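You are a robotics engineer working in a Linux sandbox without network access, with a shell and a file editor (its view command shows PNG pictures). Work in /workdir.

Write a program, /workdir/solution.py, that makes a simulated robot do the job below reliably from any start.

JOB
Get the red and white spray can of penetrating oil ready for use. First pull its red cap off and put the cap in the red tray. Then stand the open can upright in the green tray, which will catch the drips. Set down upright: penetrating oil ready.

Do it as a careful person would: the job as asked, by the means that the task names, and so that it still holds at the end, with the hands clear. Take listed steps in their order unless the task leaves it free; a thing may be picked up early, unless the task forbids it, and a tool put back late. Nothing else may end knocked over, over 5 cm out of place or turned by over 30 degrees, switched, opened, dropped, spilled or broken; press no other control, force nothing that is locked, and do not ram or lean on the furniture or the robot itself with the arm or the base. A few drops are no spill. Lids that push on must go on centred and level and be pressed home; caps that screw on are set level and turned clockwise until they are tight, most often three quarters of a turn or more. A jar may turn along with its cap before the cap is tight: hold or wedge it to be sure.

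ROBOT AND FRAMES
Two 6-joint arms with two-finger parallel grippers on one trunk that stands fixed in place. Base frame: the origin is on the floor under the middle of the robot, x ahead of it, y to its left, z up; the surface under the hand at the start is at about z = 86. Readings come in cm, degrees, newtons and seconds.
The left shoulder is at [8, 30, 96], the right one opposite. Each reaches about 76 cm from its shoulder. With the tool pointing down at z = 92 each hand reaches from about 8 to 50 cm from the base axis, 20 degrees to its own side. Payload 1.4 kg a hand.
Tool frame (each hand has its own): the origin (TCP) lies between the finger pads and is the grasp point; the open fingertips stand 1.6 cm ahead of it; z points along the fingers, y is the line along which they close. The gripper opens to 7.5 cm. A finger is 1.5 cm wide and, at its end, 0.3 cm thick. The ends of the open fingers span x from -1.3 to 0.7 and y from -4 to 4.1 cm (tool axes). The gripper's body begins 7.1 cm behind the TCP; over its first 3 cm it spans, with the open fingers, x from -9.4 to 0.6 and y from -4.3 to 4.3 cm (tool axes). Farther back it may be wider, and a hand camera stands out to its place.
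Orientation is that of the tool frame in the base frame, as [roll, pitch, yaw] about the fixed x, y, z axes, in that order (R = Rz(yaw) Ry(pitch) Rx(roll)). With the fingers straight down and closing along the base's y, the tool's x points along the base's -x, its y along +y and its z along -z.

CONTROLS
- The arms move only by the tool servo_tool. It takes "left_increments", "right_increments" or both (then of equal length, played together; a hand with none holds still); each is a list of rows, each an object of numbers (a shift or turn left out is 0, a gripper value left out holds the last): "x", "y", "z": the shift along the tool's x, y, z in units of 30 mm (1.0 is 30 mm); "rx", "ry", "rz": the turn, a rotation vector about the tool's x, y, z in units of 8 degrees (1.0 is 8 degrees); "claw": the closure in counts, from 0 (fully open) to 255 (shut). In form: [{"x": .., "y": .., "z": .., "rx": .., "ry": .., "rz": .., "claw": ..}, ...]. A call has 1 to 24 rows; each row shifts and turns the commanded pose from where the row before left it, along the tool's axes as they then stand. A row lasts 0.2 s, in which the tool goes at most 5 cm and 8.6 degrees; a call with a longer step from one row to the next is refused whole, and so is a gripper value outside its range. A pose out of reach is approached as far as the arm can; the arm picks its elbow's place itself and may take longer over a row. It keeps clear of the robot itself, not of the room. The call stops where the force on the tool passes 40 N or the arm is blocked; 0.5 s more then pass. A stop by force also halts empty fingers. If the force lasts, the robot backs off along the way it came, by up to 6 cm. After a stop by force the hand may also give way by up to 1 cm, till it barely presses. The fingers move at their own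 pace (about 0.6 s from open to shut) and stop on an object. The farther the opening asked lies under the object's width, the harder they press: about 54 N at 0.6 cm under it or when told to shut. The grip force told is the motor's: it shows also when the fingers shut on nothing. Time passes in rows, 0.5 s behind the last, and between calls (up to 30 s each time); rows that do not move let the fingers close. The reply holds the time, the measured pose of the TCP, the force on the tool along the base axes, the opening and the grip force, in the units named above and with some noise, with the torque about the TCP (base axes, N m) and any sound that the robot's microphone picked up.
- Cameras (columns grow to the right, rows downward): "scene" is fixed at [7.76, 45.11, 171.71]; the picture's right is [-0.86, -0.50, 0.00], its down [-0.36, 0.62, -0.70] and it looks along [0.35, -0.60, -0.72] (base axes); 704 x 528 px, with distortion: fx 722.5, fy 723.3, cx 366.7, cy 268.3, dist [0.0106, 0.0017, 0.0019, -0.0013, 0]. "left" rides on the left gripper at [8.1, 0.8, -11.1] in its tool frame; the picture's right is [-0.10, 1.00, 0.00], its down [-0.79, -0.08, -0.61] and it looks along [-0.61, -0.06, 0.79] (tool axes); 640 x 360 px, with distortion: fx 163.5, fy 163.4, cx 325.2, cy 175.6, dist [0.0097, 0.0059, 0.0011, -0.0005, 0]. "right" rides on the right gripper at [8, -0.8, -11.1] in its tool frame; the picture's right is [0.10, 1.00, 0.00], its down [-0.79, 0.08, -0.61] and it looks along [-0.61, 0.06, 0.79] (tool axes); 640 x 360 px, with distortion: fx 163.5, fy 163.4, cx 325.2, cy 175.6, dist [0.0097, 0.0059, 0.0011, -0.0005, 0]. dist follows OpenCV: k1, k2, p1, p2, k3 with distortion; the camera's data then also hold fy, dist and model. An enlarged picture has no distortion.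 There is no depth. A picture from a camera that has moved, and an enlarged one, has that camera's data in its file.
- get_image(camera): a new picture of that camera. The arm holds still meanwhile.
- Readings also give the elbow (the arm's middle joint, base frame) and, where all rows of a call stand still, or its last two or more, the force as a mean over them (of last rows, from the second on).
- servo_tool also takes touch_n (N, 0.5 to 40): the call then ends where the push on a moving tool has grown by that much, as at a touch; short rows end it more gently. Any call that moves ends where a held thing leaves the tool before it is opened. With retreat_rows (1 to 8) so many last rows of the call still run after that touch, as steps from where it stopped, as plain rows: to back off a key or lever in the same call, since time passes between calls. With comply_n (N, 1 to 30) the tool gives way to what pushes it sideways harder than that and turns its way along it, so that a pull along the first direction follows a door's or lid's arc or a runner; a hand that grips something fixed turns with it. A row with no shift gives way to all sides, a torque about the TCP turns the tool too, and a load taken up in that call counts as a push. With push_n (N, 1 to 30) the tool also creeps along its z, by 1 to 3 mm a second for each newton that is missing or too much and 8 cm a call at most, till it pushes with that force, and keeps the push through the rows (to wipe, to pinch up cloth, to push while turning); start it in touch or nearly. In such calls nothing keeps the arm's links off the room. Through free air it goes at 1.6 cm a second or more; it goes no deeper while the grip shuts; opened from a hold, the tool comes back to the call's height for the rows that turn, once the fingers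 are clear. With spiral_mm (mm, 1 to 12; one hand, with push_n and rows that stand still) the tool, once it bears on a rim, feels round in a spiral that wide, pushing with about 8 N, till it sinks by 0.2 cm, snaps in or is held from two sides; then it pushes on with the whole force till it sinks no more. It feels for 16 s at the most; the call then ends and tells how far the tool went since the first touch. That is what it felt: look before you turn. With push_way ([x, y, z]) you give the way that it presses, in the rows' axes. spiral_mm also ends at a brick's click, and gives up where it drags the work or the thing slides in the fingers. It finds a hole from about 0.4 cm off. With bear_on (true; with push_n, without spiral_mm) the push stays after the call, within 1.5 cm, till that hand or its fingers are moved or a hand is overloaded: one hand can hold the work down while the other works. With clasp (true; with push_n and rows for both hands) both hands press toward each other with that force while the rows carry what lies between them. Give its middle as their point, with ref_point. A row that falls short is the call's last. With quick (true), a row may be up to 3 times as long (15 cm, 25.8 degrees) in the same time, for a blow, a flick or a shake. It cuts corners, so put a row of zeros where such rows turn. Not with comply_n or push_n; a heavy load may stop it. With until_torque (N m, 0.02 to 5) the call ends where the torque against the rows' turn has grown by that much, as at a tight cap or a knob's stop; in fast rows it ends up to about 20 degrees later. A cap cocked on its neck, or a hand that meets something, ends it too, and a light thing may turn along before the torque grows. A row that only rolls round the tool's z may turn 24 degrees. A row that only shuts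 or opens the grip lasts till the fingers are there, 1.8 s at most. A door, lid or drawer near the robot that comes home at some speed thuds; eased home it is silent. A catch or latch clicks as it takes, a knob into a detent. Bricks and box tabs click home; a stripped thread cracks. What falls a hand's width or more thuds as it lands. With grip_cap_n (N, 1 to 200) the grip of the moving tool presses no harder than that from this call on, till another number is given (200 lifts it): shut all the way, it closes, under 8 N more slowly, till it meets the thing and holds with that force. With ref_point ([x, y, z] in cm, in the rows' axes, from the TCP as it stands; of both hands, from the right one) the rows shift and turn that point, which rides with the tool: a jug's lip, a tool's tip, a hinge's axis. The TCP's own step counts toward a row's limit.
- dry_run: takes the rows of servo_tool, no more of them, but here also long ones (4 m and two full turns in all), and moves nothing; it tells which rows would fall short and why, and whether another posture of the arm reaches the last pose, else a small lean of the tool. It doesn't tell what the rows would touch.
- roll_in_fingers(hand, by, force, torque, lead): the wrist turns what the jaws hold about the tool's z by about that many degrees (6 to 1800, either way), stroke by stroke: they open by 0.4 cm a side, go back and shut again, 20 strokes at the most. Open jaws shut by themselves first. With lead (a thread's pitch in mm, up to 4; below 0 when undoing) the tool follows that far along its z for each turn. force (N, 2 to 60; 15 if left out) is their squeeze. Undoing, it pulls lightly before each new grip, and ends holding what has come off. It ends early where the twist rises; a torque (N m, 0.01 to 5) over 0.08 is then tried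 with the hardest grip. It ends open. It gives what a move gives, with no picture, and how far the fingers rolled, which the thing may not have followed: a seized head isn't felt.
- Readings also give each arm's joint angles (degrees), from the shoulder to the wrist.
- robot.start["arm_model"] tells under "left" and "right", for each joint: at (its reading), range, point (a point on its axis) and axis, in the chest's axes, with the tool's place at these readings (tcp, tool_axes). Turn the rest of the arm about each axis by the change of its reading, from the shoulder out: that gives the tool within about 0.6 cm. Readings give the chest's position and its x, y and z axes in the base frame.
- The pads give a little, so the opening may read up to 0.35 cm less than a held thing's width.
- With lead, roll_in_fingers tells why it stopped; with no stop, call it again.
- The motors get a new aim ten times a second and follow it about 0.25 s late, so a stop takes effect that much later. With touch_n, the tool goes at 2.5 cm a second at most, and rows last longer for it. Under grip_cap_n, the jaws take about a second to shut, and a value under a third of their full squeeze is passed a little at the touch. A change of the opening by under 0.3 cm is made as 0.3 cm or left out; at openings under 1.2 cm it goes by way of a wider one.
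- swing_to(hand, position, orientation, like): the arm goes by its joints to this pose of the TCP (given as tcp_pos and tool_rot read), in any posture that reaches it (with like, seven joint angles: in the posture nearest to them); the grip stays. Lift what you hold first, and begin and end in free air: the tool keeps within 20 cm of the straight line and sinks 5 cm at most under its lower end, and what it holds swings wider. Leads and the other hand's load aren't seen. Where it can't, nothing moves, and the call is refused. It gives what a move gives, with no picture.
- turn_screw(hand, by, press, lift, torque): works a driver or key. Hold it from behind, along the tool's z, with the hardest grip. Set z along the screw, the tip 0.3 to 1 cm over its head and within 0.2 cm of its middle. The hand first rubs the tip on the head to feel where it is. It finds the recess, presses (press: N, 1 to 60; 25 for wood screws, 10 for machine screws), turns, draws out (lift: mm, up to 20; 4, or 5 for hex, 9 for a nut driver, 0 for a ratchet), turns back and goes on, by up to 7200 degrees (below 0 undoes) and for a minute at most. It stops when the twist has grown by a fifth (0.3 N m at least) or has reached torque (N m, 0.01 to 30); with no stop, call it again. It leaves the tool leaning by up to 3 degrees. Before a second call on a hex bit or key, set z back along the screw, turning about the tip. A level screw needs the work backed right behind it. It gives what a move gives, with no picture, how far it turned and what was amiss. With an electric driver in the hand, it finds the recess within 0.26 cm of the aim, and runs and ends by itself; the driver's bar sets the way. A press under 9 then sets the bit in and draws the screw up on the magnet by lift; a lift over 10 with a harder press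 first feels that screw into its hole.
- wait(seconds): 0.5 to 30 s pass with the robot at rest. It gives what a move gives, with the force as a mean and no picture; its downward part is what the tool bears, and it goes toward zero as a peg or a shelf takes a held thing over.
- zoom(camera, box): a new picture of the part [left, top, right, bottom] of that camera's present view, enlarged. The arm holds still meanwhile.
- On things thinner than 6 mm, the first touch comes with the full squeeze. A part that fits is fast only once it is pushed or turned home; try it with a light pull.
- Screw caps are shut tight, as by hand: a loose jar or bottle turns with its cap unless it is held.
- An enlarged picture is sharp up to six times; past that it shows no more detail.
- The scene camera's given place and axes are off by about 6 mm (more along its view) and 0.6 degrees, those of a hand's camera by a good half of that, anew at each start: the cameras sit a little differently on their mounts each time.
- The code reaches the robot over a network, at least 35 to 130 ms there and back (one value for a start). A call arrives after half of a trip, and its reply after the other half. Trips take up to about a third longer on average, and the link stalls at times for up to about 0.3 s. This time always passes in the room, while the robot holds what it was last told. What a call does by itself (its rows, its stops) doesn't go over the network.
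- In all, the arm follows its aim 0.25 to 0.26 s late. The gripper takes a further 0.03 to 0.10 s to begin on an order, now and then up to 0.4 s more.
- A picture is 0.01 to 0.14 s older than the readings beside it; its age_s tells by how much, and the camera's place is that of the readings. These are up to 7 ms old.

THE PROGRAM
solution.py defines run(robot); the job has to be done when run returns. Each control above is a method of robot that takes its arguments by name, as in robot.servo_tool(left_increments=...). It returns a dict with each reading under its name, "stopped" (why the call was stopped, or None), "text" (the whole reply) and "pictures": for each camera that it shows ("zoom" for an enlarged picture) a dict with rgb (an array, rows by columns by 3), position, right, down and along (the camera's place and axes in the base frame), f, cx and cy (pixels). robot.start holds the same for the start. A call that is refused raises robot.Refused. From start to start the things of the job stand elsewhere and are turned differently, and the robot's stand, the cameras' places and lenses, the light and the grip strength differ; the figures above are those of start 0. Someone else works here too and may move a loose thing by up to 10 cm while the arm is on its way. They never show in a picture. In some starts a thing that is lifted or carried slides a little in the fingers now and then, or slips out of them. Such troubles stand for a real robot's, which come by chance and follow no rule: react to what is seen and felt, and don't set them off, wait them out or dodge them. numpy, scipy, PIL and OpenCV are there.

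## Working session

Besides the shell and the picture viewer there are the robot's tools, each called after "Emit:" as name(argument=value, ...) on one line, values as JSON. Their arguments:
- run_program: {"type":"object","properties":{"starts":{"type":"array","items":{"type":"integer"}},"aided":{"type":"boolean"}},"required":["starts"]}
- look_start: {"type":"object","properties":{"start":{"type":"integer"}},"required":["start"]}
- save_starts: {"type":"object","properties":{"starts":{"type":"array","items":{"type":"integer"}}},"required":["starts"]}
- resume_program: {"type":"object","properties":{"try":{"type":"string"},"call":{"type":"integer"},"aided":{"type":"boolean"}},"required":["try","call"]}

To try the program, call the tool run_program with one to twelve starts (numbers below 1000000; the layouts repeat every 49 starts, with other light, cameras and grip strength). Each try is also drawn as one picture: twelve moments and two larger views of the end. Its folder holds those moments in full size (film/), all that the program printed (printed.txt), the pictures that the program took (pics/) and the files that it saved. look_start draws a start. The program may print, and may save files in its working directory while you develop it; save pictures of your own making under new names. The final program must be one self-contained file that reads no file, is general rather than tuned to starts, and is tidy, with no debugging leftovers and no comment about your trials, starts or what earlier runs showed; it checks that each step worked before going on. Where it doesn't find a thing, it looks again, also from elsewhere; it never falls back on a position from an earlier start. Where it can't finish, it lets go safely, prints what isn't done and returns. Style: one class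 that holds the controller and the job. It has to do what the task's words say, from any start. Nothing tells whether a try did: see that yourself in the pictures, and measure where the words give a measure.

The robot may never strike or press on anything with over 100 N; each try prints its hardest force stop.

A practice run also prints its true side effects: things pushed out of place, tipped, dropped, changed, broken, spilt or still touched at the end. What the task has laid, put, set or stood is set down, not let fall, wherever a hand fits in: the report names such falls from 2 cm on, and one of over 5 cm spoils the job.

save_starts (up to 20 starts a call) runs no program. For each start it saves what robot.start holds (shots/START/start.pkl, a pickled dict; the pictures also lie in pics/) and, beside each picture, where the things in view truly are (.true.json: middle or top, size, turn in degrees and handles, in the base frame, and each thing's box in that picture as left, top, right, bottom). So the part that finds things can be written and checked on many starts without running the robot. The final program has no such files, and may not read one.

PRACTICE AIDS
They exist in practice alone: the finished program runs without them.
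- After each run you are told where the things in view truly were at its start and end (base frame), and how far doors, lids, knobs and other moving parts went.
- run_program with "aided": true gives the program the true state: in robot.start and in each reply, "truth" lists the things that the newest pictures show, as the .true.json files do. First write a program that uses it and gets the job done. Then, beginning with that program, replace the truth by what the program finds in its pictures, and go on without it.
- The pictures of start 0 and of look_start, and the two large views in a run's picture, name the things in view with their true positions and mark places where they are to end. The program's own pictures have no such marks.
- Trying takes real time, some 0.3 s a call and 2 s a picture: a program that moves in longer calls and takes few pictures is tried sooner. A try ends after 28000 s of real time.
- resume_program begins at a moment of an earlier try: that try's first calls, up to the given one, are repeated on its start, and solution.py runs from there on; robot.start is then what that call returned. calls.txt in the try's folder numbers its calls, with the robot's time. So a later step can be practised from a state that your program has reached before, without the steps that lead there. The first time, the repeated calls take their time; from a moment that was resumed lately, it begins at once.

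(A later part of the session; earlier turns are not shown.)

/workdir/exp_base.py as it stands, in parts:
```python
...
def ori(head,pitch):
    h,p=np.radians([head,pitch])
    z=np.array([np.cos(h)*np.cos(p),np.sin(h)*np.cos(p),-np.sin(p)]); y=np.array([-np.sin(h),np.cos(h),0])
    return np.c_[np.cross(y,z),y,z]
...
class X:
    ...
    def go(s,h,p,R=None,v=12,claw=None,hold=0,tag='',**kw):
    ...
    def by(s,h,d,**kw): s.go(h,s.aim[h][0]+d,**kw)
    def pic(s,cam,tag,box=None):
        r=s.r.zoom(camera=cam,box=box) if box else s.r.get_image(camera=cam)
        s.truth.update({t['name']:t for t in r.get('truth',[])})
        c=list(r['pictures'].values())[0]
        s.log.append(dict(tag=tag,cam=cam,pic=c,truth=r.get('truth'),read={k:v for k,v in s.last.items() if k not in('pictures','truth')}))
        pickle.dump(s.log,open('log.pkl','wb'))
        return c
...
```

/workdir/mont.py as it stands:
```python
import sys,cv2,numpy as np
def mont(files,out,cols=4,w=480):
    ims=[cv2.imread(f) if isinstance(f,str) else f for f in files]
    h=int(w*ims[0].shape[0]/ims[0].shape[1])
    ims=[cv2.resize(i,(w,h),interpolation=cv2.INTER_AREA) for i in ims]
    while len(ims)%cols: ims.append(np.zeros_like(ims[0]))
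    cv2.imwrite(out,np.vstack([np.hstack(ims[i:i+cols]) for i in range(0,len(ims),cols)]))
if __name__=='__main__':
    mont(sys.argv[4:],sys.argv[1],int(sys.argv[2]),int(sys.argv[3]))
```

View /workdir/v/a.png

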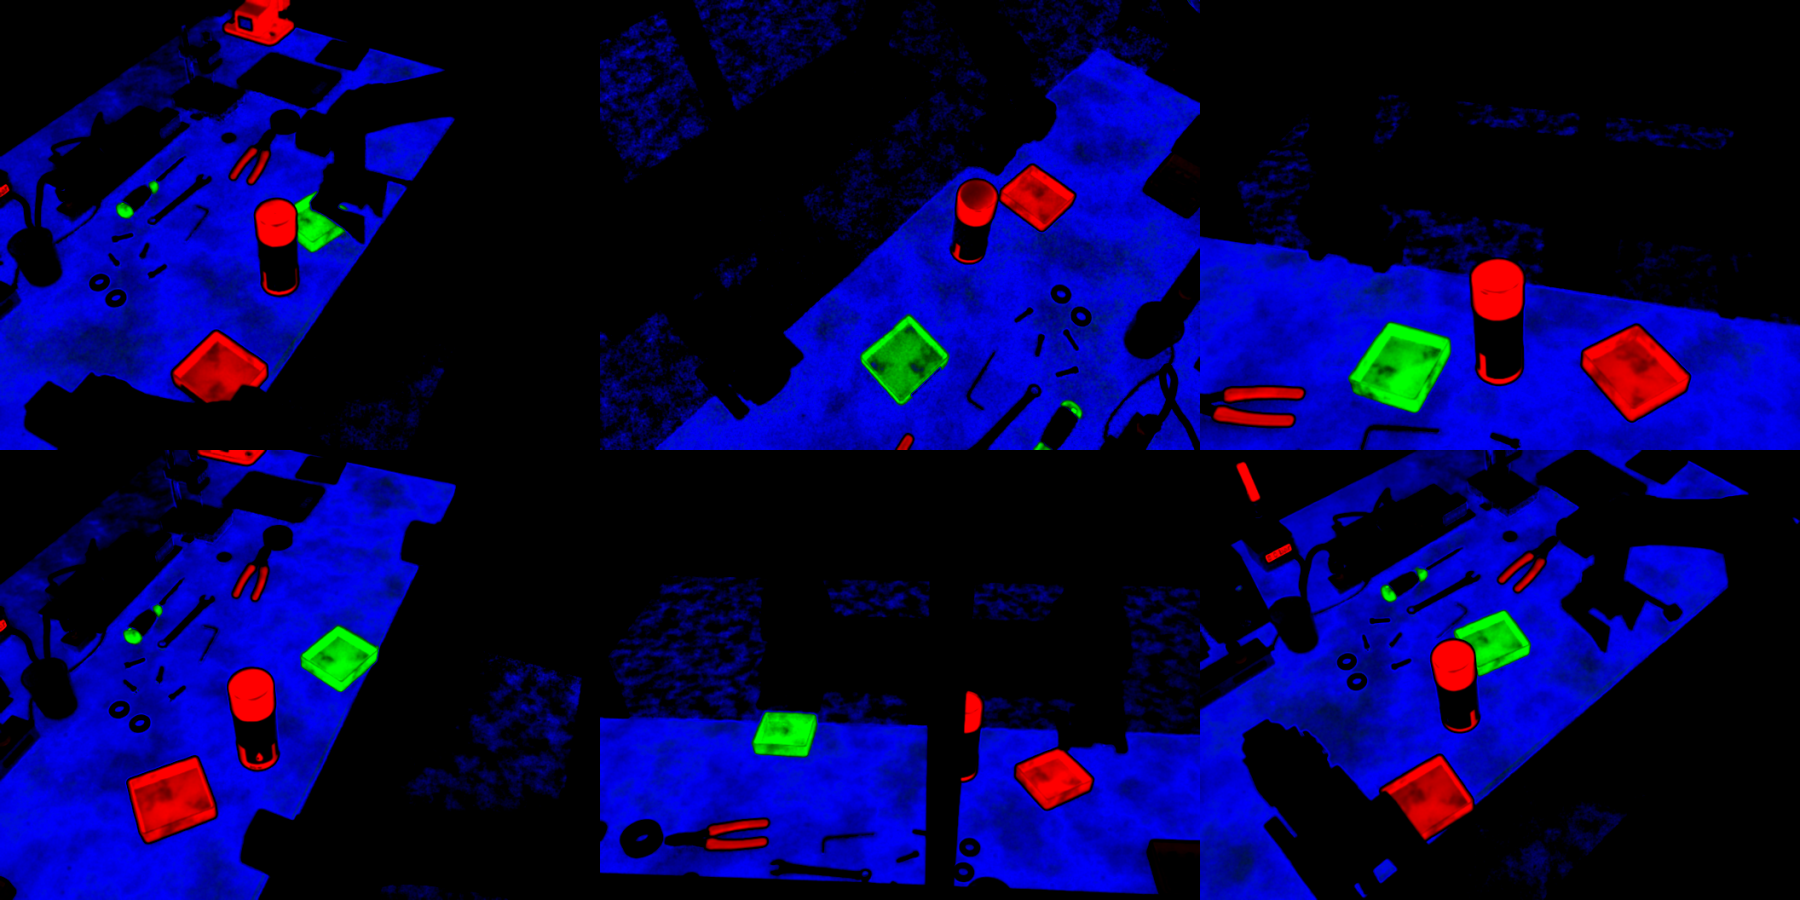

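```bash
cd /workdir; cat exp_base.py > solution.py; cat >> solution.py <<'E'
def run(robot):
    x=X(robot); T=x.truth
    x.rep=lambda *a:None
    for h,sg in(('right',-1),('left',1)):
        x.by(h,[0,0,9],tag='up')
        x.go(h,[26,sg*32,104],ori(0,45),v=20,tag='home')
    x.pic('scene','home')
    for h,sg in(('right',-1),('left',1)):
        x.go(h,[30,sg*24,106],ori(-sg*40,55),v=20,tag='survey'); x.pic(h,'survey')
        x.go(h,[36,sg*30,112],ori(0,15),v=20,tag='up'); x.pic(h,'fingers',[205,120,445,255])
E
```

```text
(no output)
```

Emit:
run_program(starts=[0,1,5,18,22,30,33,34], aided=true)

```text
start 0: the program ran to its end; ended at 16 s after 13 calls; force stops 0; side effects: none; picture: runs/007_start0/film.png
truly, at the start (base frame, cm): penetrating oil can middle [48.4, -11.3, 94.1], turned 100.0 degrees; reject tray top [46.0, 9.6, 86.4], turned 173.0 degrees; good tray top [49.9, -26.7, 86.4], turned 72.0 degrees; green pass tray middle [49.9, -26.7, 87.5], turned 72.0 degrees; red reject tray middle [46.0, 9.6, 87.5], turned 173.0 degrees; lid middle [48.4, -11.3, 101.3], turned 100.0 degrees; pliers middle [70.3, -38.2, 86.8], turned -80.0 degrees; hex key middle [71.0, -15.0, 86.2], turned -82.0 degrees; yellow clip tray middle [75.0, 42.0, 87.5], turned -90.0 degrees; insulating tape middle [72.0, -51.0, 86.9], turned -90.0 degrees; spanner middle [77.0, -19.0, 86.4], turned -94.0 degrees; scorched ring middle [71.0, 6.0, 86.3], turned -90.0 degrees; socket screw middle [68.5, -2.1, 86.5], turned -102.0 degrees; steel setting disc middle [80.0, -40.0, 86.5], turned -90.0 degrees; socket screw middle [73.7, -4.6, 86.5], turned -66.0 degrees; scorched ring middle [76.0, 4.8, 86.3], turned -90.0 degrees
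truly, at the end (base frame, cm): penetrating oil can middle [48.4, -11.3, 94.1], turned 100.0 degrees; reject tray top [46.0, 9.6, 86.4], turned 173.0 degrees; good tray top [49.9, -26.7, 86.4], turned 72.0 degrees; lid middle [48.4, -11.3, 101.3], turned 100.0 degrees; green pass tray middle [49.9, -26.7, 87.5], turned 72.0 degrees; red reject tray middle [46.0, 9.6, 87.5], turned 173.0 degrees; pliers middle [70.3, -38.2, 86.8], turned -80.0 degrees; hex key middle [71.0, -15.0, 86.2], turned -82.0 degrees

start 1: the program ran to its end; ended at 15 s after 13 calls; force stops 0; side effects: none; picture: runs/007_start1/film.png
truly, at the start (base frame, cm): penetrating oil can middle [52.0, 0.2, 94.1], turned 165.0 degrees; reject tray top [54.0, 33.4, 86.4], turned -128.0 degrees; good tray top [39.3, -12.1, 86.4], turned 176.0 degrees; red reject tray middle [54.0, 33.4, 87.5], turned -128.0 degrees; green pass tray middle [39.3, -12.1, 87.5], turned 176.0 degrees; pliers middle [60.3, -28.2, 86.8], turned -80.0 degrees; insulating tape middle [62.0, -41.0, 86.9], turned -90.0 degrees; scorched ring middle [61.0, 16.0, 86.3], turned -90.0 degrees; socket screw middle [58.5, 7.9, 86.5], turned -102.0 degrees; spring clip middle [61.5, 49.6, 86.6], turned -85.0 degrees; steel setting disc middle [70.0, -30.0, 86.5], turned -90.0 degrees; scorched ring middle [66.0, 14.8, 86.3], turned -90.0 degrees; spring clip middle [63.2, 49.8, 86.6], turned 88.0 degrees; hex key middle [61.0, -5.0, 86.2], turned -82.0 degrees; spring clip middle [65.0, 50.0, 86.6], turned -92.0 degrees; spring clip middle [61.4, 54.5, 86.6], turned 91.0 degrees
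truly, at the end (base frame, cm): penetrating oil can middle [52.0, 0.2, 94.1], turned 165.0 degrees; reject tray top [54.0, 33.4, 86.4], turned -128.0 degrees; good tray top [39.3, -12.1, 86.4], turned 176.0 degrees; red reject tray middle [54.0, 33.4, 87.5], turned -128.0 degrees; green pass tray middle [39.3, -12.1, 87.5], turned 176.0 degrees; lid middle [52.0, 0.2, 101.3], turned 165.0 degrees; pliers middle [60.3, -28.2, 86.8], turned -80.0 degrees; scorched ring middle [61.0, 16.0, 86.3], turned -90.0 degrees; insulating tape middle [62.0, -41.0, 86.9], turned -90.0 degrees; socket screw middle [58.5, 7.9, 86.5], turned -102.0 degrees; spring clip middle [61.5, 49.6, 86.6], turned -85.0 degrees; spring clip middle [63.2, 49.8, 86.6], turned 88.0 degrees; scorched ring middle [66.0, 14.8, 86.3], turned -90.0 degrees; spring clip middle [61.4, 54.5, 86.6], turned 91.0 degrees; spring clip middle [65.0, 50.0, 86.6], turned -92.0 degrees; hex key middle [61.0, -5.0, 86.2], turned -82.0 degrees

start 5: the program ran to its end; ended at 15 s after 13 calls; force stops 0; side effects: none; picture: runs/007_start5/film.png
truly, at the start (base frame, cm): penetrating oil can middle [44.7, 3.0, 94.1], turned -98.0 degrees; good tray top [40.7, -19.4, 86.4], turned 32.0 degrees; green pass tray middle [40.7, -19.4, 87.5], turned 32.0 degrees; red reject tray middle [57.9, 21.2, 87.5], turned 100.0 degrees; lid middle [44.7, 3.0, 101.3], turned -98.0 degrees; scorched ring middle [66.0, 11.0, 86.3], turned -90.0 degrees; pliers middle [65.3, -33.2, 86.8], turned -80.0 degrees; yellow clip tray middle [70.0, 47.0, 87.5], turned -90.0 degrees; socket screw middle [63.5, 2.9, 86.5], turned -102.0 degrees; scorched ring middle [71.0, 9.8, 86.3], turned -90.0 degrees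; hex key middle [66.0, -10.0, 86.2], turned -82.0 degrees; spring clip middle [73.6, 49.7, 86.6], turned -88.0 degrees; insulating tape middle [67.0, -46.0, 86.9], turned -90.0 degrees; socket screw middle [72.2, 4.8, 86.5], turned -21.0 degrees; socket screw middle [68.7, 0.4, 86.5], turned -66.0 degrees; air silencer middle [82.0, 33.0, 91.0], turned -90.0 degrees
truly, at the end (base frame, cm): penetrating oil can middle [44.7, 3.0, 94.1], turned -98.0 degrees; reject tray top [57.9, 21.2, 86.4], turned 100.0 degrees; good tray top [40.7, -19.4, 86.4], turned 32.0 degrees; green pass tray middle [40.7, -19.4, 87.5], turned 32.0 degrees; lid middle [44.7, 3.0, 101.3], turned -98.0 degrees; red reject tray middle [57.9, 21.2, 87.5], turned 100.0 degrees; pliers middle [65.3, -33.2, 86.8], turned -80.0 degrees; insulating tape middle [67.0, -46.0, 86.9], turned -90.0 degrees; hex key middle [66.0, -10.0, 86.2], turned -82.0 degrees; scorched ring middle [66.0, 11.0, 86.3], turned -90.0 degrees

start 18: the program ran to its end; ended at 16 s after 13 calls; force stops 0; side effects: none; picture: runs/007_start18/film.png
truly, at the start (base frame, cm): penetrating oil can middle [57.5, -5.0, 94.1], turned 9.0 degrees; reject tray top [59.5, 18.7, 86.4], turned 149.0 degrees; good tray top [47.0, -24.8, 86.4], turned 66.0 degrees; green pass tray middle [47.0, -24.8, 87.5], turned 66.0 degrees; red reject tray middle [59.5, 18.7, 87.5], turned 149.0 degrees; spring clip middle [73.2, 44.8, 86.6], turned 88.0 degrees; scorched ring middle [71.0, 11.0, 86.3], turned -90.0 degrees; spring clip middle [71.4, 49.5, 86.6], turned 91.0 degrees; spring clip middle [75.0, 45.0, 86.6], turned -92.0 degrees; spring clip middle [73.2, 49.5, 86.6], turned -89.0 degrees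; pliers middle [70.3, -33.2, 86.8], turned -80.0 degrees; yellow clip tray middle [75.0, 47.0, 87.5], turned -90.0 degrees; lid middle [57.5, -5.0, 101.3], turned 9.0 degrees; socket screw middle [68.5, 2.9, 86.5], turned -102.0 degrees; spring clip middle [76.8, 44.8, 86.6], turned -87.0 degrees; spring clip middle [75.0, 49.7, 86.6], turned -85.0 degrees
truly, at the end (base frame, cm): penetrating oil can middle [57.5, -5.0, 94.1], turned 9.0 degrees; reject tray top [59.5, 18.7, 86.4], turned 149.0 degrees; good tray top [47.0, -24.8, 86.4], turned 66.0 degrees; green pass tray middle [47.0, -24.8, 87.5], turned 66.0 degrees; lid middle [57.5, -5.0, 101.3], turned 9.0 degrees; red reject tray middle [59.5, 18.7, 87.5], turned 149.0 degrees; pliers middle [70.3, -33.2, 86.8], turned -80.0 degrees

start 22: the program ran to its end; ended at 15 s after 13 calls; force stops 0; side effects: none; picture: runs/007_start22/film.png
truly, at the start (base frame, cm): penetrating oil can middle [64.6, 8.6, 94.1], turned -163.0 degrees; reject tray top [72.6, 21.7, 86.4], turned 47.0 degrees; good tray top [60.0, -15.5, 86.4], turned 72.0 degrees; green pass tray middle [60.0, -15.5, 87.5], turned 72.0 degrees; red reject tray middle [72.6, 21.7, 87.5], turned 47.0 degrees; lid middle [64.6, 8.6, 101.3], turned -163.0 degrees; pliers middle [85.3, -33.2, 86.8], turned -80.0 degrees
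truly, at the end (base frame, cm): penetrating oil can middle [64.6, 8.6, 94.1], turned -163.0 degrees; reject tray top [72.6, 21.7, 86.4], turned 47.0 degrees; good tray top [60.0, -15.5, 86.4], turned 72.0 degrees; green pass tray middle [60.0, -15.5, 87.5], turned 72.0 degrees; lid middle [64.6, 8.6, 101.3], turned -163.0 degrees

start 30: the program ran to its end; ended at 15 s after 13 calls; force stops 0; side effects: none; picture: runs/007_start30/film.png
truly, at the start (base frame, cm): penetrating oil can middle [53.0, -8.5, 94.1], turned -132.0 degrees; reject tray top [54.7, 15.8, 86.4], turned -128.0 degrees; good tray top [50.2, -24.6, 86.4], turned -109.0 degrees; green pass tray middle [50.2, -24.6, 87.5], turned -109.0 degrees; red reject tray middle [54.7, 15.8, 87.5], turned -128.0 degrees; lid middle [53.0, -8.5, 101.3], turned -132.0 degrees; pliers middle [75.3, -33.2, 86.8], turned -80.0 degrees; hex key middle [76.0, -10.0, 86.2], turned -82.0 degrees; insulating tape middle [77.0, -46.0, 86.9], turned -90.0 degrees; scorched ring middle [76.0, 11.0, 86.3], turned -90.0 degrees; socket screw middle [73.5, 2.9, 86.5], turned -102.0 degrees; yellow clip tray middle [80.0, 47.0, 87.5], turned -90.0 degrees; spanner middle [82.0, -14.0, 86.4], turned -94.0 degrees
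truly, at the end (base frame, cm): penetrating oil can middle [53.0, -8.5, 94.1], turned -132.0 degrees; reject tray top [54.7, 15.8, 86.4], turned -128.0 degrees; green pass tray middle [50.2, -24.6, 87.5], turned -109.0 degrees; lid middle [53.0, -8.5, 101.3], turned -132.0 degrees; red reject tray middle [54.7, 15.8, 87.5], turned -128.0 degrees

start 33: the program ran to its end; ended at 15 s after 13 calls; force stops 0; side effects: none; picture: runs/007_start33/film.png
truly, at the start (base frame, cm): penetrating oil can middle [47.6, 4.6, 94.1], turned -140.0 degrees; reject tray top [50.1, 22.3, 86.4], turned -59.0 degrees; good tray top [40.2, -31.4, 86.4], turned -92.0 degrees; green pass tray middle [40.2, -31.4, 87.5], turned -92.0 degrees; red reject tray middle [50.1, 22.3, 87.5], turned -59.0 degrees; spring clip middle [66.5, 39.6, 86.6], turned -85.0 degrees; lid middle [47.6, 4.6, 101.3], turned -140.0 degrees; spring clip middle [68.2, 39.8, 86.6], turned 88.0 degrees; spring clip middle [66.4, 44.5, 86.6], turned 91.0 degrees; spring clip middle [70.0, 40.0, 86.6], turned -92.0 degrees; spring clip middle [68.2, 44.5, 86.6], turned -89.0 degrees; yellow clip tray middle [70.0, 42.0, 87.5], turned -90.0 degrees; spring clip middle [71.8, 39.8, 86.6], turned -87.0 degrees; spring clip middle [70.0, 44.7, 86.6], turned -85.0 degrees; pliers middle [65.3, -38.2, 86.8], turned -80.0 degrees; spring clip middle [71.8, 44.2, 86.6], turned 91.0 degrees
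truly, at the end (base frame, cm): penetrating oil can middle [47.6, 4.6, 94.1], turned -140.0 degrees; reject tray top [50.1, 22.3, 86.4], turned -59.0 degrees; good tray top [40.2, -31.4, 86.4], turned -92.0 degrees; green pass tray middle [40.2, -31.4, 87.5], turned -92.0 degrees; red reject tray middle [50.1, 22.3, 87.5], turned -59.0 degrees; lid middle [47.6, 4.6, 101.3], turned -140.0 degrees; pliers middle [65.3, -38.2, 86.8], turned -80.0 degrees; spring clip middle [66.5, 39.6, 86.6], turned -85.0 degrees; hex key middle [66.0, -15.0, 86.2], turned -82.0 degrees; spring clip middle [68.2, 39.8, 86.6], turned 88.0 degrees; spring clip middle [66.4, 44.5, 86.6], turned 91.0 degrees; spring clip middle [68.2, 44.5, 86.6], turned -89.0 degrees; spring clip middle [70.0, 40.0, 86.6], turned -92.0 degrees; yellow clip tray middle [70.0, 42.0, 87.5], turned -90.0 degrees; spring clip middle [70.0, 44.7, 86.6], turned -85.0 degrees; insulating tape middle [67.0, -51.0, 86.9], turned -90.0 degrees

start 34: the program ran to its end; ended at 15 s after 13 calls; force stops 0; side effects: none; picture: runs/007_start34/film.png
truly, at the start (base frame, cm): penetrating oil can middle [47.7, 2.1, 94.1], turned 94.0 degrees; reject tray top [39.1, 16.1, 86.4], turned 82.0 degrees; good tray top [55.4, -12.1, 86.4], turned 76.0 degrees; red reject tray middle [39.1, 16.1, 87.5], turned 82.0 degrees; green pass tray middle [55.4, -12.1, 87.5], turned 76.0 degrees; pliers middle [65.3, -33.2, 86.8], turned -80.0 degrees; hex key middle [66.0, -10.0, 86.2], turned -82.0 degrees; lid middle [47.7, 2.1, 101.3], turned 94.0 degrees; insulating tape middle [67.0, -46.0, 86.9], turned -90.0 degrees; scorched ring middle [66.0, 11.0, 86.3], turned -90.0 degrees; yellow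 clip tray middle [70.0, 47.0, 87.5], turned -90.0 degrees; spanner middle [72.0, -14.0, 86.4], turned -94.0 degrees; steel setting disc middle [75.0, -35.0, 86.5], turned -90.0 degrees; socket screw middle [63.5, 2.9, 86.5], turned -102.0 degrees; scorched ring middle [71.0, 9.8, 86.3], turned -90.0 degrees; socket screw middle [72.2, 4.8, 86.5], turned -21.0 degrees
truly, at the end (base frame, cm): penetrating oil can middle [47.7, 2.1, 94.1], turned 94.0 degrees; reject tray top [39.1, 16.1, 86.4], turned 82.0 degrees; good tray top [55.4, -12.1, 86.4], turned 76.0 degrees; red reject tray middle [39.1, 16.1, 87.5], turned 82.0 degrees; lid middle [47.7, 2.1, 101.3], turned 94.0 degrees; green pass tray middle [55.4, -12.1, 87.5], turned 76.0 degrees; pliers middle [65.3, -33.2, 86.8], turned -80.0 degrees; insulating tape middle [67.0, -46.0, 86.9], turned -90.0 degrees; hex key middle [66.0, -10.0, 86.2], turned -82.0 degrees
```

```bash
cd /workdir; python3 - <<'E'
import pickle,cv2,numpy as np
from mont import mont
from scipy.spatial.transform import Rotation as Rot
ims=[];sv=[]
for s in (0,1,5,18,22,30,33,34):
    L=pickle.load(open(f'runs/007_start{s}/log.pkl','rb'))
    for e in L:
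        if e['tag']=='fingers':
            c=e['pic']; h=e['cam']; p=np.array(e['read'][h+'_tcp_pos']); R=Rot.from_euler('xyz',e['read'][h+'_tool_rot'],degrees=True).as_matrix()
            im=c['rgb'][...,::-1].copy()
            def pr(P):
                d=p+np.array(P)@R.T-c['position']; z=d@c['along']; return np.c_[c['cx']+c['f']*(d@c['right'])/z,c['cy']+c['f']*(d@c['down'])/z]
            for sd in(1,-1):
                for q in pr([(.5,sd*3.75,1.55),(-.4,sd*3.75,1.55),(-1.6,sd*3.75,0),(-3.3,sd*3.75,-2),(-5.5,sd*3.75,-4),(.5,sd*4.05,1.55),(.5,sd*6,-5.4),(.5,sd*3.75,-5.4)]): cv2.circle(im,tuple(q.round().astype(int)),2,(0,0,255),-1)
            if s in(0,1,5): ims.append(im)
            print(s,h,(R.T@(c['position']-p)).round(2),round(c['f'],1),c['cx'],c['cy'],end=' | ')
    print()
mont(ims,'v/a.png',2,640)
E
```

```text
0 right [  8.03  -0.78 -11.13] 434.7 320.1 147.9 | 0 left [  7.95   0.78 -11.09] 434.7 320.1 147.9 | 
1 right [  8.03  -0.74 -11.03] 434.7 320.1 147.9 | 1 left [  7.94   0.84 -11.1 ] 434.7 320.1 147.9 | 
5 right [  8.04  -0.82 -11.03] 434.7 320.1 147.9 | 5 left [  7.9    0.79 -11.08] 434.7 320.1 147.9 | 
18 right [  8.09  -0.78 -11.14] 434.7 320.1 147.9 | 18 left [  7.91   0.8  -11.14] 434.7 320.1 147.9 | 
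22 right [  8.07  -0.71 -11.14] 434.7 320.1 147.9 | 22 left [  7.92   0.78 -11.12] 434.7 320.1 147.9 | 
30 right [  8.08  -0.71 -11.1 ] 434.7 320.1 147.9 | 30 left [  7.9    0.81 -11.17] 434.7 320.1 147.9 | 
33 right [  8.06  -0.74 -11.14] 434.7 320.1 147.9 | 33 left [  7.91   0.84 -11.19] 434.7 320.1 147.9 | 
34 right [  8.06  -0.77 -11.14] 434.7 320.1 147.9 | 34 left [  7.93   0.8  -11.14] 434.7 320.1 147.9 | 
```

View /workdir/v/a.png

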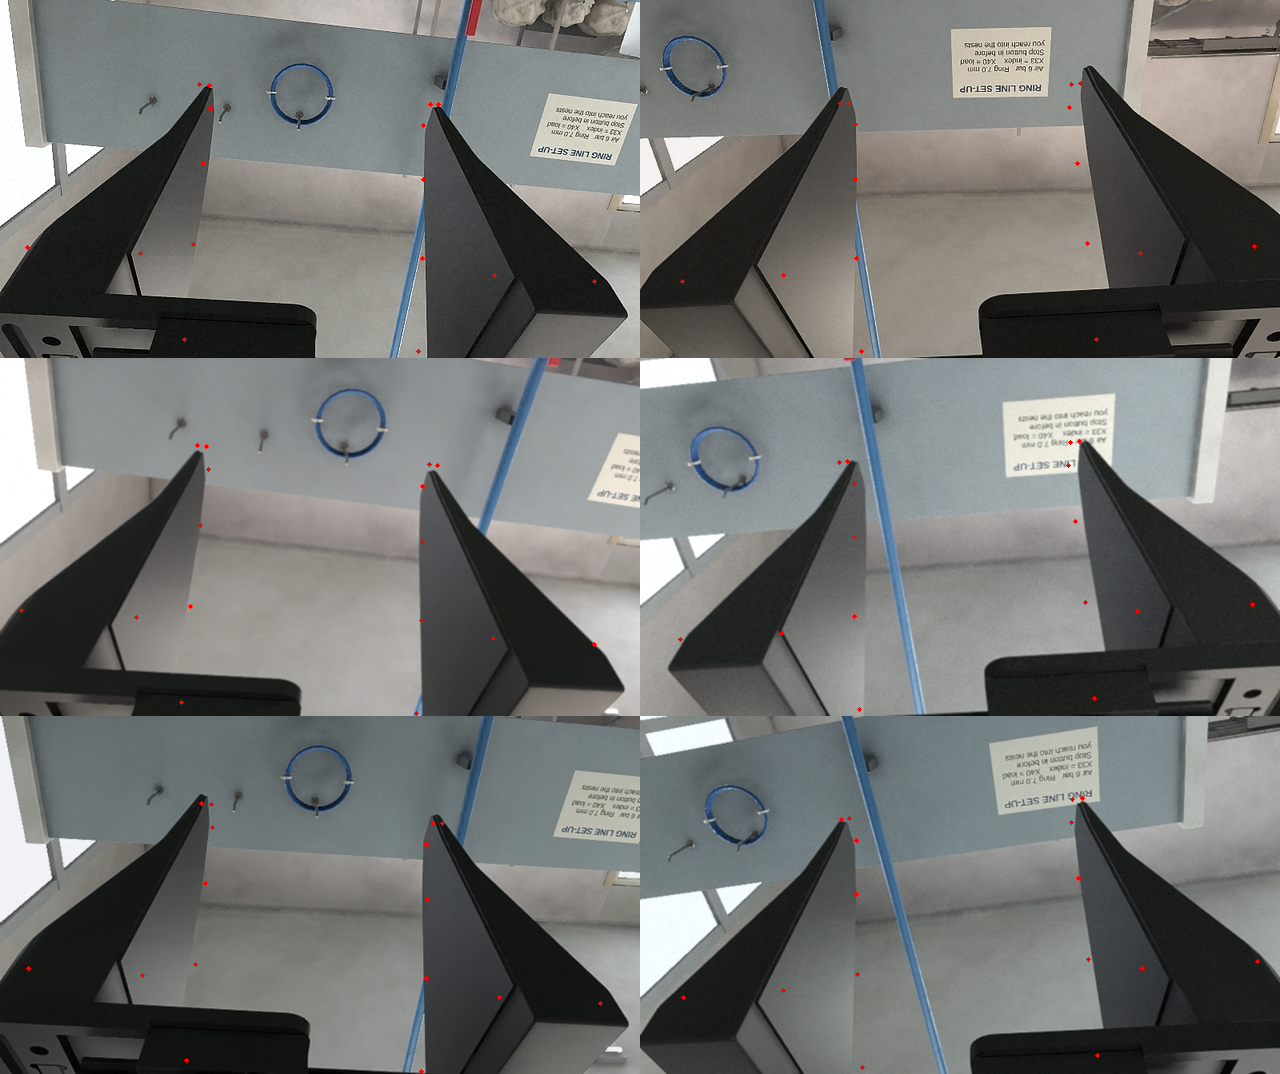

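```bash
cd /workdir; mkdir -p src; cat > src/00_head.py <<'E'
"""Uncap the spray can, put the cap in the red tray and stand the can in the green tray.

The right hand holds the can down on the bench while the left hand, coming from the opposite
side, pulls the cap off. Things are found by fitting their outlines to the pictures: roughly in
the scene camera, then finely in a hand camera. Lengths are in cm, angles in degrees.
"""
import cv2
import numpy as np
from scipy import ndimage
from scipy.spatial.transform import Rotation

BENCH = 86.0                          # height of the bench top
RADIUS = 3.3                          # of the can and of its cap
SEAM, CAN_TOP = 13.0, 17.6            # heights of the cap's two ends on the can
CAP_HEIGHT = CAN_TOP - SEAM
BAND = (0.35, 1.9)                    # heights of the red band round the can's foot
TRAY = np.array([5.5, 5.0])           # half length and half width of a tray
TRAY_RIM, TRAY_FLOOR = 3.0, 0.4
FINGERTIP = np.array([0.4, 3.9, 1.55])  # the corner of an open finger that the hand camera sees
UP = np.array([0.0, 0.0, 1.0])
SIDE = {'left': 1, 'right': -1}


class OilCanJob:
E
cat > src/20_vision.py <<'E'
    # ------------------------------------------------------------------ pictures

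    @staticmethod
    def project(view, points):
        """Pixels and depths of points given in the base frame."""
        local = (points - view['eye']) @ view['axes']
        depth = np.maximum(local[..., 2], 1.0)
        return local[..., :2] / depth[..., None] * view['f'] + view['centre'], depth

    @staticmethod
    def sample(image, pixels):
        """Values of an image at these pixels, zero outside it."""
        where = np.moveaxis(pixels[..., ::-1], -1, 0)
        if image.ndim == 2:
            return ndimage.map_coordinates(image, where, order=1)
        return np.stack([ndimage.map_coordinates(image[..., i], where, order=1)
                         for i in range(image.shape[2])], -1)

    def make_view(self, picture, camera, about):
        """A picture without distortion, with colour maps judged against the bench near `about`."""
        rgb = picture['rgb']
        f, cx, cy = picture['f'], picture['cx'], picture['cy']
        if 'dist' in picture:
            lens = np.array([[f, 0, cx], [0, picture['fy'], cy], [0, 0, 1]])
            ideal = np.array([[f, 0, cx], [0, f, cy], [0, 0, 1]])
            rgb = cv2.undistort(rgb, lens, np.array(picture['dist'], float), None, ideal)
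        axes = np.column_stack([picture['right'], picture['down'], picture['along']])
        rgb = cv2.GaussianBlur(rgb.astype(np.float32), (0, 0), 0.6)
        view = {'camera': camera, 'rgb': rgb, 'f': f, 'centre': np.array([cx, cy]), 'axes': axes,
                'eye': picture['position'] + axes @ self.mount[camera]}
        log = np.log(rgb + 8)
        tint = np.dstack([log[..., 1] - log[..., 0], log[..., 1] - log[..., 2], log[..., 1]])
        ground = self.grid(np.r_[about[:2], BENCH], 22, 1.0)
        seen = self.sample(tint, self.project(view, ground)[0])
        seen = seen[(seen[:, :2].sum(1) > 0.14) & (seen[:, 0] > 0.03) & (seen[:, 2] > 4.0)]
        if len(seen) > 100:
            self.bench_tint[camera] = np.median(seen, 0)
        a, b, light = np.moveaxis(tint - self.bench_tint[camera], -1, 0)
        view['red'] = np.clip((-a - 0.45) / 0.25, 0, 1) * np.clip((0.45 - b) / 0.15, 0, 1)
        view['green'] = np.clip((np.minimum(a, b) - 0.05) / 0.1, 0, 1)
        view['bench'] = np.clip(1.8 - np.hypot(a, b) / 0.08, 0, 1) * (light > -0.42)
        view['label'] = (np.clip((rgb[..., 0] - 70) / 30, 0, 1)
                         * np.clip((-a - b - 0.14) / 0.1, 0, 1))
        return view

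    # ------------------------------------------------------------------ finding things

    @staticmethod
    def grid(centre, radius, step, heights=(0.0,)):
        """Points on a square grid within a radius of the centre, at these heights over it."""
        ticks = np.arange(-int(radius / step), int(radius / step) + 1) * step
        points = np.stack(np.meshgrid(ticks, ticks, heights), -1).reshape(-1, 3)
        return centre + points[np.hypot(points[:, 0], points[:, 1]) <= radius]

    @staticmethod
    def ring(radius, height, angles):
        """Points on level circles round the z axis; the angles are in radians."""
        return np.stack(np.broadcast_arrays(radius * np.cos(angles), radius * np.sin(angles),
                                            height), -1).reshape(-1, 3)

    def round_probes(self, kind, eye_height):
        """Points on and around a can or cap, x toward the camera, with the colours to expect."""
        front = np.radians([-45, -15, 15, 45])
        flanks = np.radians([-90, 90])

        def rings(radius, heights, angles):
            return self.ring(radius, np.array(heights, float)[:, None], angles)

        probes = []
        if kind != 'open can':
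            foot = SEAM if kind == 'can' else 0.0
            far = 0.0 if eye_height < foot + CAP_HEIGHT else np.pi
            above = rings(RADIUS, [foot + CAP_HEIGHT + 1.2], front + far)
            beside = rings(RADIUS + 1.2, foot + np.array([1, 2, 3, 4]), flanks)
            probes += [(rings(RADIUS, foot + np.array([0.9, 2.3, 3.7]), front), {'red': 1.0}),
                       (np.vstack([above, beside]), {'red': -0.7})]
        if kind == 'cap':
            probes.append((rings(RADIUS + 1.5, [0.0], front), {'red': -0.5}))
        else:
            probes += [(rings(RADIUS, [7, 9.5, 11.8], front),
                        {'label': 0.7, 'red': -0.7, 'bench': -0.7}),
                       (rings(RADIUS, [np.mean(BAND)], front), {'red': 0.6, 'bench': -0.4}),
                       (rings(RADIUS + 1.2, [1, 3, 5], flanks), {'label': -0.3})]
        return probes

    def tray_probes(self, colour, yaw, toward_eye):
        """Points inside and just outside a tray's outline, with the colours to expect."""
        turn = self.yawed(yaw)
        ticks = np.linspace(-4.3, 4.3, 4)
        inside = np.stack(np.meshgrid(ticks, ticks, [0.3, 2.7]), -1).reshape(-1, 3) @ turn.T
        outside = []
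        for quarter in range(4):
            wall = self.yawed(yaw + 90 * quarter)
            height = 0.0 if wall[:, 0] @ toward_eye > 0 else TRAY_RIM
            outside += [wall @ [6.8, along, height] for along in ticks]
        return [(inside, {colour: 1.0, 'bench': -1.0}), (np.array(outside), {colour: -1.0})]

    def search(self, view, kind, about, radius):
        """The likeliest place of a thing's foot on a grid: (score, place, yaw)."""
        distance = np.linalg.norm(about - view['eye'])
        heights = [0.0] if view['camera'] == 'scene' else np.linspace(-0.12, 0.12, 7) * distance
        places = self.grid(about, radius, 0.7 if radius < 20 else 1.0, heights)
        toward = (view['eye'] - places) * [1, 1, 0]
        toward /= np.linalg.norm(toward, axis=1, keepdims=True) + 1e-9
        if kind in ('red', 'green'):
            frames = np.eye(3)[None]
            trials = [(yaw, self.tray_probes(kind, yaw, view['eye'] - about))
                      for yaw in range(0, 90, 18)]
        else:
            frames = np.stack([toward, np.cross(UP, toward), 0 * toward + UP], 1)
            trials = [(0, self.round_probes(kind, view['eye'][2] - about[2]))]
        best = (-np.inf, about, 0)
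        for yaw, probes in trials:
            score = np.zeros(len(places))
            for points, colours in probes:
                pixels = self.project(view, places[:, None] + points @ frames)[0]
                expected = sum(weight * view[name] for name, weight in colours.items())
                score += self.sample(expected, pixels).mean(1)
            score /= sum(max(0, *colours.values()) for _, colours in probes)
            top = np.argmax(score - 0.004 * np.linalg.norm(places - about, axis=1))
            if score[top] > best[0]:
                best = (score[top], places[top], yaw)
        return best

    @staticmethod
    def silhouette(points, eye):
        """The closed outline of a convex cloud of points as seen from the eye."""
        ahead = points.mean(0) - eye
        ahead /= np.linalg.norm(ahead)
        across = np.linalg.svd(ahead[None])[2][1:]
        flat = (points - eye) @ across.T / ((points - eye) @ ahead)[:, None]
        order = cv2.convexHull(flat.astype(np.float32) * 1000, returnPoints=False).ravel()
        return points[np.r_[order, order[0]]]

    def outline(self, kind, eye):
        """A thing's visible edges in its own frame: a list of (polyline, inner point, colour)."""
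        if kind in ('red', 'green'):
            corners = [self.ring(0.5, np.array([[0.0], [TRAY_RIM]]), np.radians([0, 45, 90]) + i * np.pi / 2)
                       + np.r_[(TRAY - 0.5) * sign, 0]
                       for i, sign in enumerate([(1, 1), (-1, 1), (-1, -1), (1, -1)])]
            return [(self.silhouette(np.vstack(corners), eye), UP * TRAY_RIM / 2, kind)]
        facing = np.arctan2(eye[1], eye[0])
        spread = np.arccos(min(RADIUS / np.hypot(eye[0], eye[1]), 0.95))
        near = facing + spread * np.linspace(-0.8, 0.8, 13)

        def flanks(low, high, colour):
            return [(self.ring(RADIUS, np.array([low, high]), facing + sign * spread),
                     UP * (low + high) / 2, colour) for sign in (-1, 1)]

        edges = []
        if kind != 'open can':
            foot = SEAM if kind == 'can' else 0.0
            top = foot + CAP_HEIGHT
            shape = np.array([[RADIUS, foot], [RADIUS, top - 0.6], [RADIUS - 0.18, top - 0.18],
                              [RADIUS - 0.6, top]])
            round_ = facing + np.linspace(0, 2 * np.pi, 36, endpoint=False)
            rim = self.silhouette(self.ring(shape[:, :1], shape[:, 1:], round_), eye)
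            rim = np.roll(rim[:-1], -np.argmin(rim[:-1, 2]), 0)
            middle = UP * (foot + top) / 2
            edges += flanks(foot + 0.3, top - 0.7, 'red')
            edges += [(rim[rim[:, 2] > top - 0.7], middle, 'red'),
                      (self.ring(RADIUS, foot, near), middle + self.ring(2.5, 0, facing)[0], 'red')]
        if kind != 'cap':
            middle = self.ring(2.5, 3.0, facing)[0]
            edges += flanks(BAND[0] + 0.2, BAND[1], 'red') + flanks(BAND[1], SEAM - 0.5, 'label')
            edges.append((self.ring(RADIUS, BAND[0], near), middle, 'red'))
        return edges

    def edge_points(self, view, kind, place, turn, span):
        """Looks across the expected outline for the true one.

        Returns points of the outline in the thing's frame, the pixels at which they were found,
        the outward normals there, and how clear each edge is.
        """
        points, ahead, inner, colours = [], [], [], []
        for line, middle, colour in self.outline(kind, (view['eye'] - place) @ turn):
            run = np.r_[0, np.cumsum(np.linalg.norm(np.diff(line, axis=0), axis=1))]
            at = np.arange(0.1, run[-1] - 0.05, 0.7 if colour == 'label' else 0.35)
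            for store, shift in ((points, 0.0), (ahead, 0.05)):
                store.append(np.column_stack([np.interp(at + shift, run, c) for c in line.T]))
            inner += [middle] * len(at)
            colours += [colour] * len(at)
        points, colours = np.vstack(points), np.array(colours)
        pixels, depth = self.project(view, place + points @ turn.T)
        along = self.project(view, place + np.vstack(ahead) @ turn.T)[0] - pixels
        normals = along[:, ::-1] * [1, -1] / (np.linalg.norm(along, axis=1, keepdims=True) + 1e-9)
        outward = pixels - self.project(view, place + np.array(inner) @ turn.T)[0]
        normals *= np.sign((normals * outward).sum(1))[:, None]
        blur = 6                                        # half pixels on each side of an edge
        reach = int(2 * span * view['f'] / np.median(depth)) + 2
        offsets = np.arange(-reach - blur, reach + blur + 1) / 2
        lines = pixels[:, None] + offsets[:, None] * normals[:, None]
        member = np.zeros(lines.shape[:2])
        for colour in set(colours):
            member[colours == colour] = self.sample(view[colour], lines[colours == colour])
        drop = -ndimage.correlate1d(member, np.sign(np.arange(-blur, blur + 1)) / blur, axis=1)
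        drop[:, :blur] = drop[:, -blur:] = 0
        best = np.argmax(drop * (1 - 0.5 * (offsets / offsets[-1]) ** 2), 1)
        rows = np.arange(len(points))
        window = np.clip(best[:, None] + np.arange(-blur, blur + 1), 0, len(offsets) - 1)
        patch = lines[rows[:, None], window]
        shades = self.sample(view['rgb'], patch)
        shades = np.where((colours == 'label')[:, None, None], shades,
                          shades - shades.mean(2, keepdims=True))
        first, last = shades[:, :2].mean(1), shades[:, -2:].mean(1)
        share = np.einsum('nkc,nc->nk', shades - last[:, None], first - last)
        share = np.clip(share / (((first - last) ** 2).sum(1)[:, None] + 1e-6), 0, 1)
        found = pixels + (offsets[best] + (share.sum(1) - blur - 0.5) / 2)[:, None] * normals
        size = np.array(view['rgb'].shape[1::-1])
        shown = ((patch > 1) & (patch < size - 2)).all((1, 2))
        return points, found, normals, np.clip(drop[rows, best] * 2 - 0.5, 0, 1) * shown

    def refine(self, view, kind, place, turn, free):
        """Fits a thing's pose to the edges in a picture.

        `free` holds how far the three shifts and three turns may be off. Returns the place, the
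        turn and the share of the outline that was seen where it should be.
        """
        spread = np.r_[free[:3], np.radians(free[3:])]
        state = np.zeros(6)

        def pose(x):
            return place + x[:3], Rotation.from_rotvec(x[3:]).as_matrix() @ turn

        for span in (1.5, 1.0, 0.6, 0.4):
            points, found, normals, clear = self.edge_points(view, kind, *pose(state), span)
            per_cm = view['f'] / self.project(view, pose(state)[0])[1]
            noise = max(0.6, 0.2 * span * per_cm)

            def misfit(x):
                p, r = pose(x)
                return ((self.project(view, p + points @ r.T)[0] - found) * normals).sum(1)

            for _ in range(5):
                error = misfit(state)
                slope = np.column_stack([(misfit(state + 1e-4 * e) - error) / 1e-4
                                         for e in np.eye(6)])
                weight = 0.3 * clear / (1 + (error / noise) ** 2) ** 2 / noise ** 2
                state = state - np.linalg.solve(
                    slope.T @ (weight[:, None] * slope) + np.diag(spread ** -2.0),
                    slope.T @ (weight * error) + state / spread ** 2)
        fitting = (clear > 0.3) & (np.abs(misfit(state)) < max(1.2, 0.15 * per_cm))
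        return (*pose(state), fitting.mean())

    def locate(self, view, kind, about, radius):
        """Finds a thing within a radius of `about`: its foot's place and its turn, or None."""
        score, place, yaw = self.search(view, kind, about, radius)
        tray = kind in ('red', 'green')
        free = [3, 3, 0.01, 0.01, 0.01] if view['camera'] == 'scene' else [3, 3, 3, 3, 3]
        fits = [self.refine(view, kind, place, self.yawed(yaw + quarter), free + [20 if tray else 0.01])
                for quarter in ((0, 90) if tray else (0,))]
        place, turn, seen = max(fits, key=lambda fit: fit[2])
        self.log(f'{kind} in {view["camera"]}: score {score:.2f} seen {seen:.2f} at {place.round(2)} up {np.degrees(turn[:2, 2]).round(1)}')  # DEBUG
        if score < 0.25 or seen < 0.15:
            return None
        return {'place': place, 'turn': turn, 'seen': seen, 'score': score}

    @staticmethod
    def yawed(yaw):
        return Rotation.from_euler('z', yaw, degrees=True).as_matrix()

E
cat > off.py <<'E'
import numpy as np,cv2,pickle,json
from scipy.spatial.transform import Rotation as Rot
np.set_printoptions(precision=2,suppress=True,linewidth=200)
def load(files=('00_head','20_vision')):
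    G={}; exec(''.join(open(f'src/{f}.py').read() for f in files),G)
    def new():
        J=object.__new__(G['OilCanJob']); J.mount={c:np.zeros(3) for c in('scene','left','right')}
        J.bench_tint={c:np.array([.21,.13,4.9]) for c in J.mount}; J.log=lambda *a:None
        return J
    return G,new
def draw(J,view,items,scale=1,crop=None):
    im=(255*(view['rgb'][...,::-1]/255.)**.8).astype('u1'); im=cv2.resize(im,None,fx=scale,fy=scale,interpolation=cv2.INTER_CUBIC); U=[]
    for kind,f in items:
        if f is None: continue
        pts,found,n,clear=J.edge_points(view,kind,f['place'],f['turn'],.4)
        uv=J.project(view,f['place']+pts@f['turn'].T)[0]; U.append(uv)
        for a,b,c in zip(uv,found,clear):
            cv2.circle(im,tuple(((a+.5)*scale-.5).round().astype(int)),1,(0,255,255),-1)
            if c>.3: cv2.circle(im,tuple(((b+.5)*scale-.5).round().astype(int)),1,(255,0,0),-1)
    if crop and U:
        m=(np.vstack(U).min(0)+np.vstack(U).max(0))/2*scale; im=cv2.getRectSubPix(im,crop,(float(m[0]),float(m[1])))
    return im
E
cat > t_scene.py <<'E'
from off import *
import time
G,new=load(); E={k:[] for k in('can','red','green')}; t0=time.time()
for s in range(40):
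    J=new(); c=pickle.load(open(f'shots/{s}/start.pkl','rb'))['pictures']['scene']
    T={t['name']:t for t in json.load(open(f'shots/{s}/pics/000_scene.true.json'))['things']}
    mid=np.array([54,0,86.]); v=J.make_view(c,'scene',mid); o=f'{s:2d}'; bad=False; es=[]
    for k,n in(('can','penetrating oil can'),('red','red reject tray'),('green','green pass tray')):
        f=J.locate(v,k,mid,45)
        if f is None: o+=f' | {k} none'; bad=True; es.append(np.full(2,np.nan)); continue
        e=f['place'][:2]-T[n]['centre'][:2]; es.append(e); dy=(np.degrees(np.arctan2(f['turn'][1,0],f['turn'][0,0]))-T[n]['yaw']+90)%180-90 if k!='can' else 0
        o+=f" | {k} {e} {dy:.0f} sc{f['score']:.2f} seen{f['seen']:.2f}"; E[k].append(e)
        bad|=np.hypot(*e)>2.2 or abs(dy)>4 or f['seen']<.55
    if bad or s<3: print(o)
for k in E: print(k,np.sqrt((np.array(E[k])**2).mean(0)),np.abs(E[k]).max(0))
print(time.time()-t0)
E
python3 t_scene.py
```

```text
 0 | can [-0.43 -1.13] 0 sc0.94 seen0.94 | red [-0.52 -0.93] 0 sc0.88 seen0.63 | green [-0.32 -1.54] -0 sc0.57 seen0.41
 1 | can [0.48 0.24] 0 sc0.91 seen0.64 | red [ 0.49 -0.05] -1 sc0.73 seen0.39 | green [0.59 0.7 ] 0 sc0.86 seen0.51
 2 | can [ 0.11 -1.19] 0 sc1.00 seen0.84 | red [ 0.16 -1.16] -0 sc1.00 seen0.78 | green [-0.05 -1.47] 1 sc1.00 seen0.88
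 7 | can [-0.6   1.21] 0 sc1.00 seen0.92 | red [-0.73  1.14] -2 sc1.00 seen0.90 | green [-0.54  1.3 ] 2 sc0.49 seen0.48
 9 | can [1.46 0.03] 0 sc0.99 seen0.88 | red [ 1.38 -0.26] -2 sc0.91 seen0.48 | green [ 1.48 -0.05] 0 sc0.88 seen0.77
12 | can [-1.23 -0.41] 0 sc0.84 seen0.74 | red [-1.4  -0.67] 1 sc0.91 seen0.53 | green [-1.03 -0.16] 1 sc0.95 seen0.61
15 | can [-0.87 -1.03] 0 sc0.94 seen0.97 | red [-1.01 -0.68] -1 sc1.00 seen0.75 | green [-0.87 -2.31] -0 sc0.95 seen0.80
29 | can [-0.2  -1.69] 0 sc0.77 seen0.72 | red [ 0.2  -2.65] -90 sc0.85 seen0.38 | green [ 0.15 -1.24] -0 sc0.91 seen0.53
30 | can [0.7 0.9] 0 sc0.97 seen0.46 | red [0.55 0.78] 0 sc1.00 seen0.46 | green [0.26 1.51] 90 sc0.33 seen0.50
32 | can [-1.34 -1.79] 0 sc0.97 seen0.93 | red [-1.41 -1.2 ] 1 sc0.97 seen0.85 | green [-1.22 -1.96] 0 sc0.95 seen1.00
33 | can [-0.75  1.24] 0 sc0.50 seen0.41 | red [-0.61  1.53] -1 sc0.99 seen0.96 | green [-1.08  0.67] -0 sc0.95 seen0.98
34 | can [0.88 0.06] 0 sc0.82 seen0.87 | red [ 0.59 -1.59] 1 sc0.88 seen0.48 | green [ 1.15 -0.02] 0 sc0.97 seen0.72
35 | can [-0.61  0.3 ] 0 sc0.88 seen0.53 | red [-0.45 -0.14] -1 sc0.99 seen0.73 | green [-0.85  0.4 ] 3 sc0.93 seen0.52
36 | can [-0.55 -0.51] 0 sc0.79 seen0.46 | red [-1.07 -1.19] -0 sc0.92 seen0.67 | green [-1.21 -0.28] -1 sc0.83 seen0.45
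37 | can [-0.59  0.57] 0 sc0.78 seen0.68 | red [-0.83  1.01] 2 sc0.91 seen0.48 | green [-0.87  0.46] 0 sc0.89 seen0.81
can [0.71 0.77] [1.46 1.79]
red [0.75 0.91] [1.62 2.65]
green [0.77 0.91] [1.5  2.31]
12.793716192245483
```

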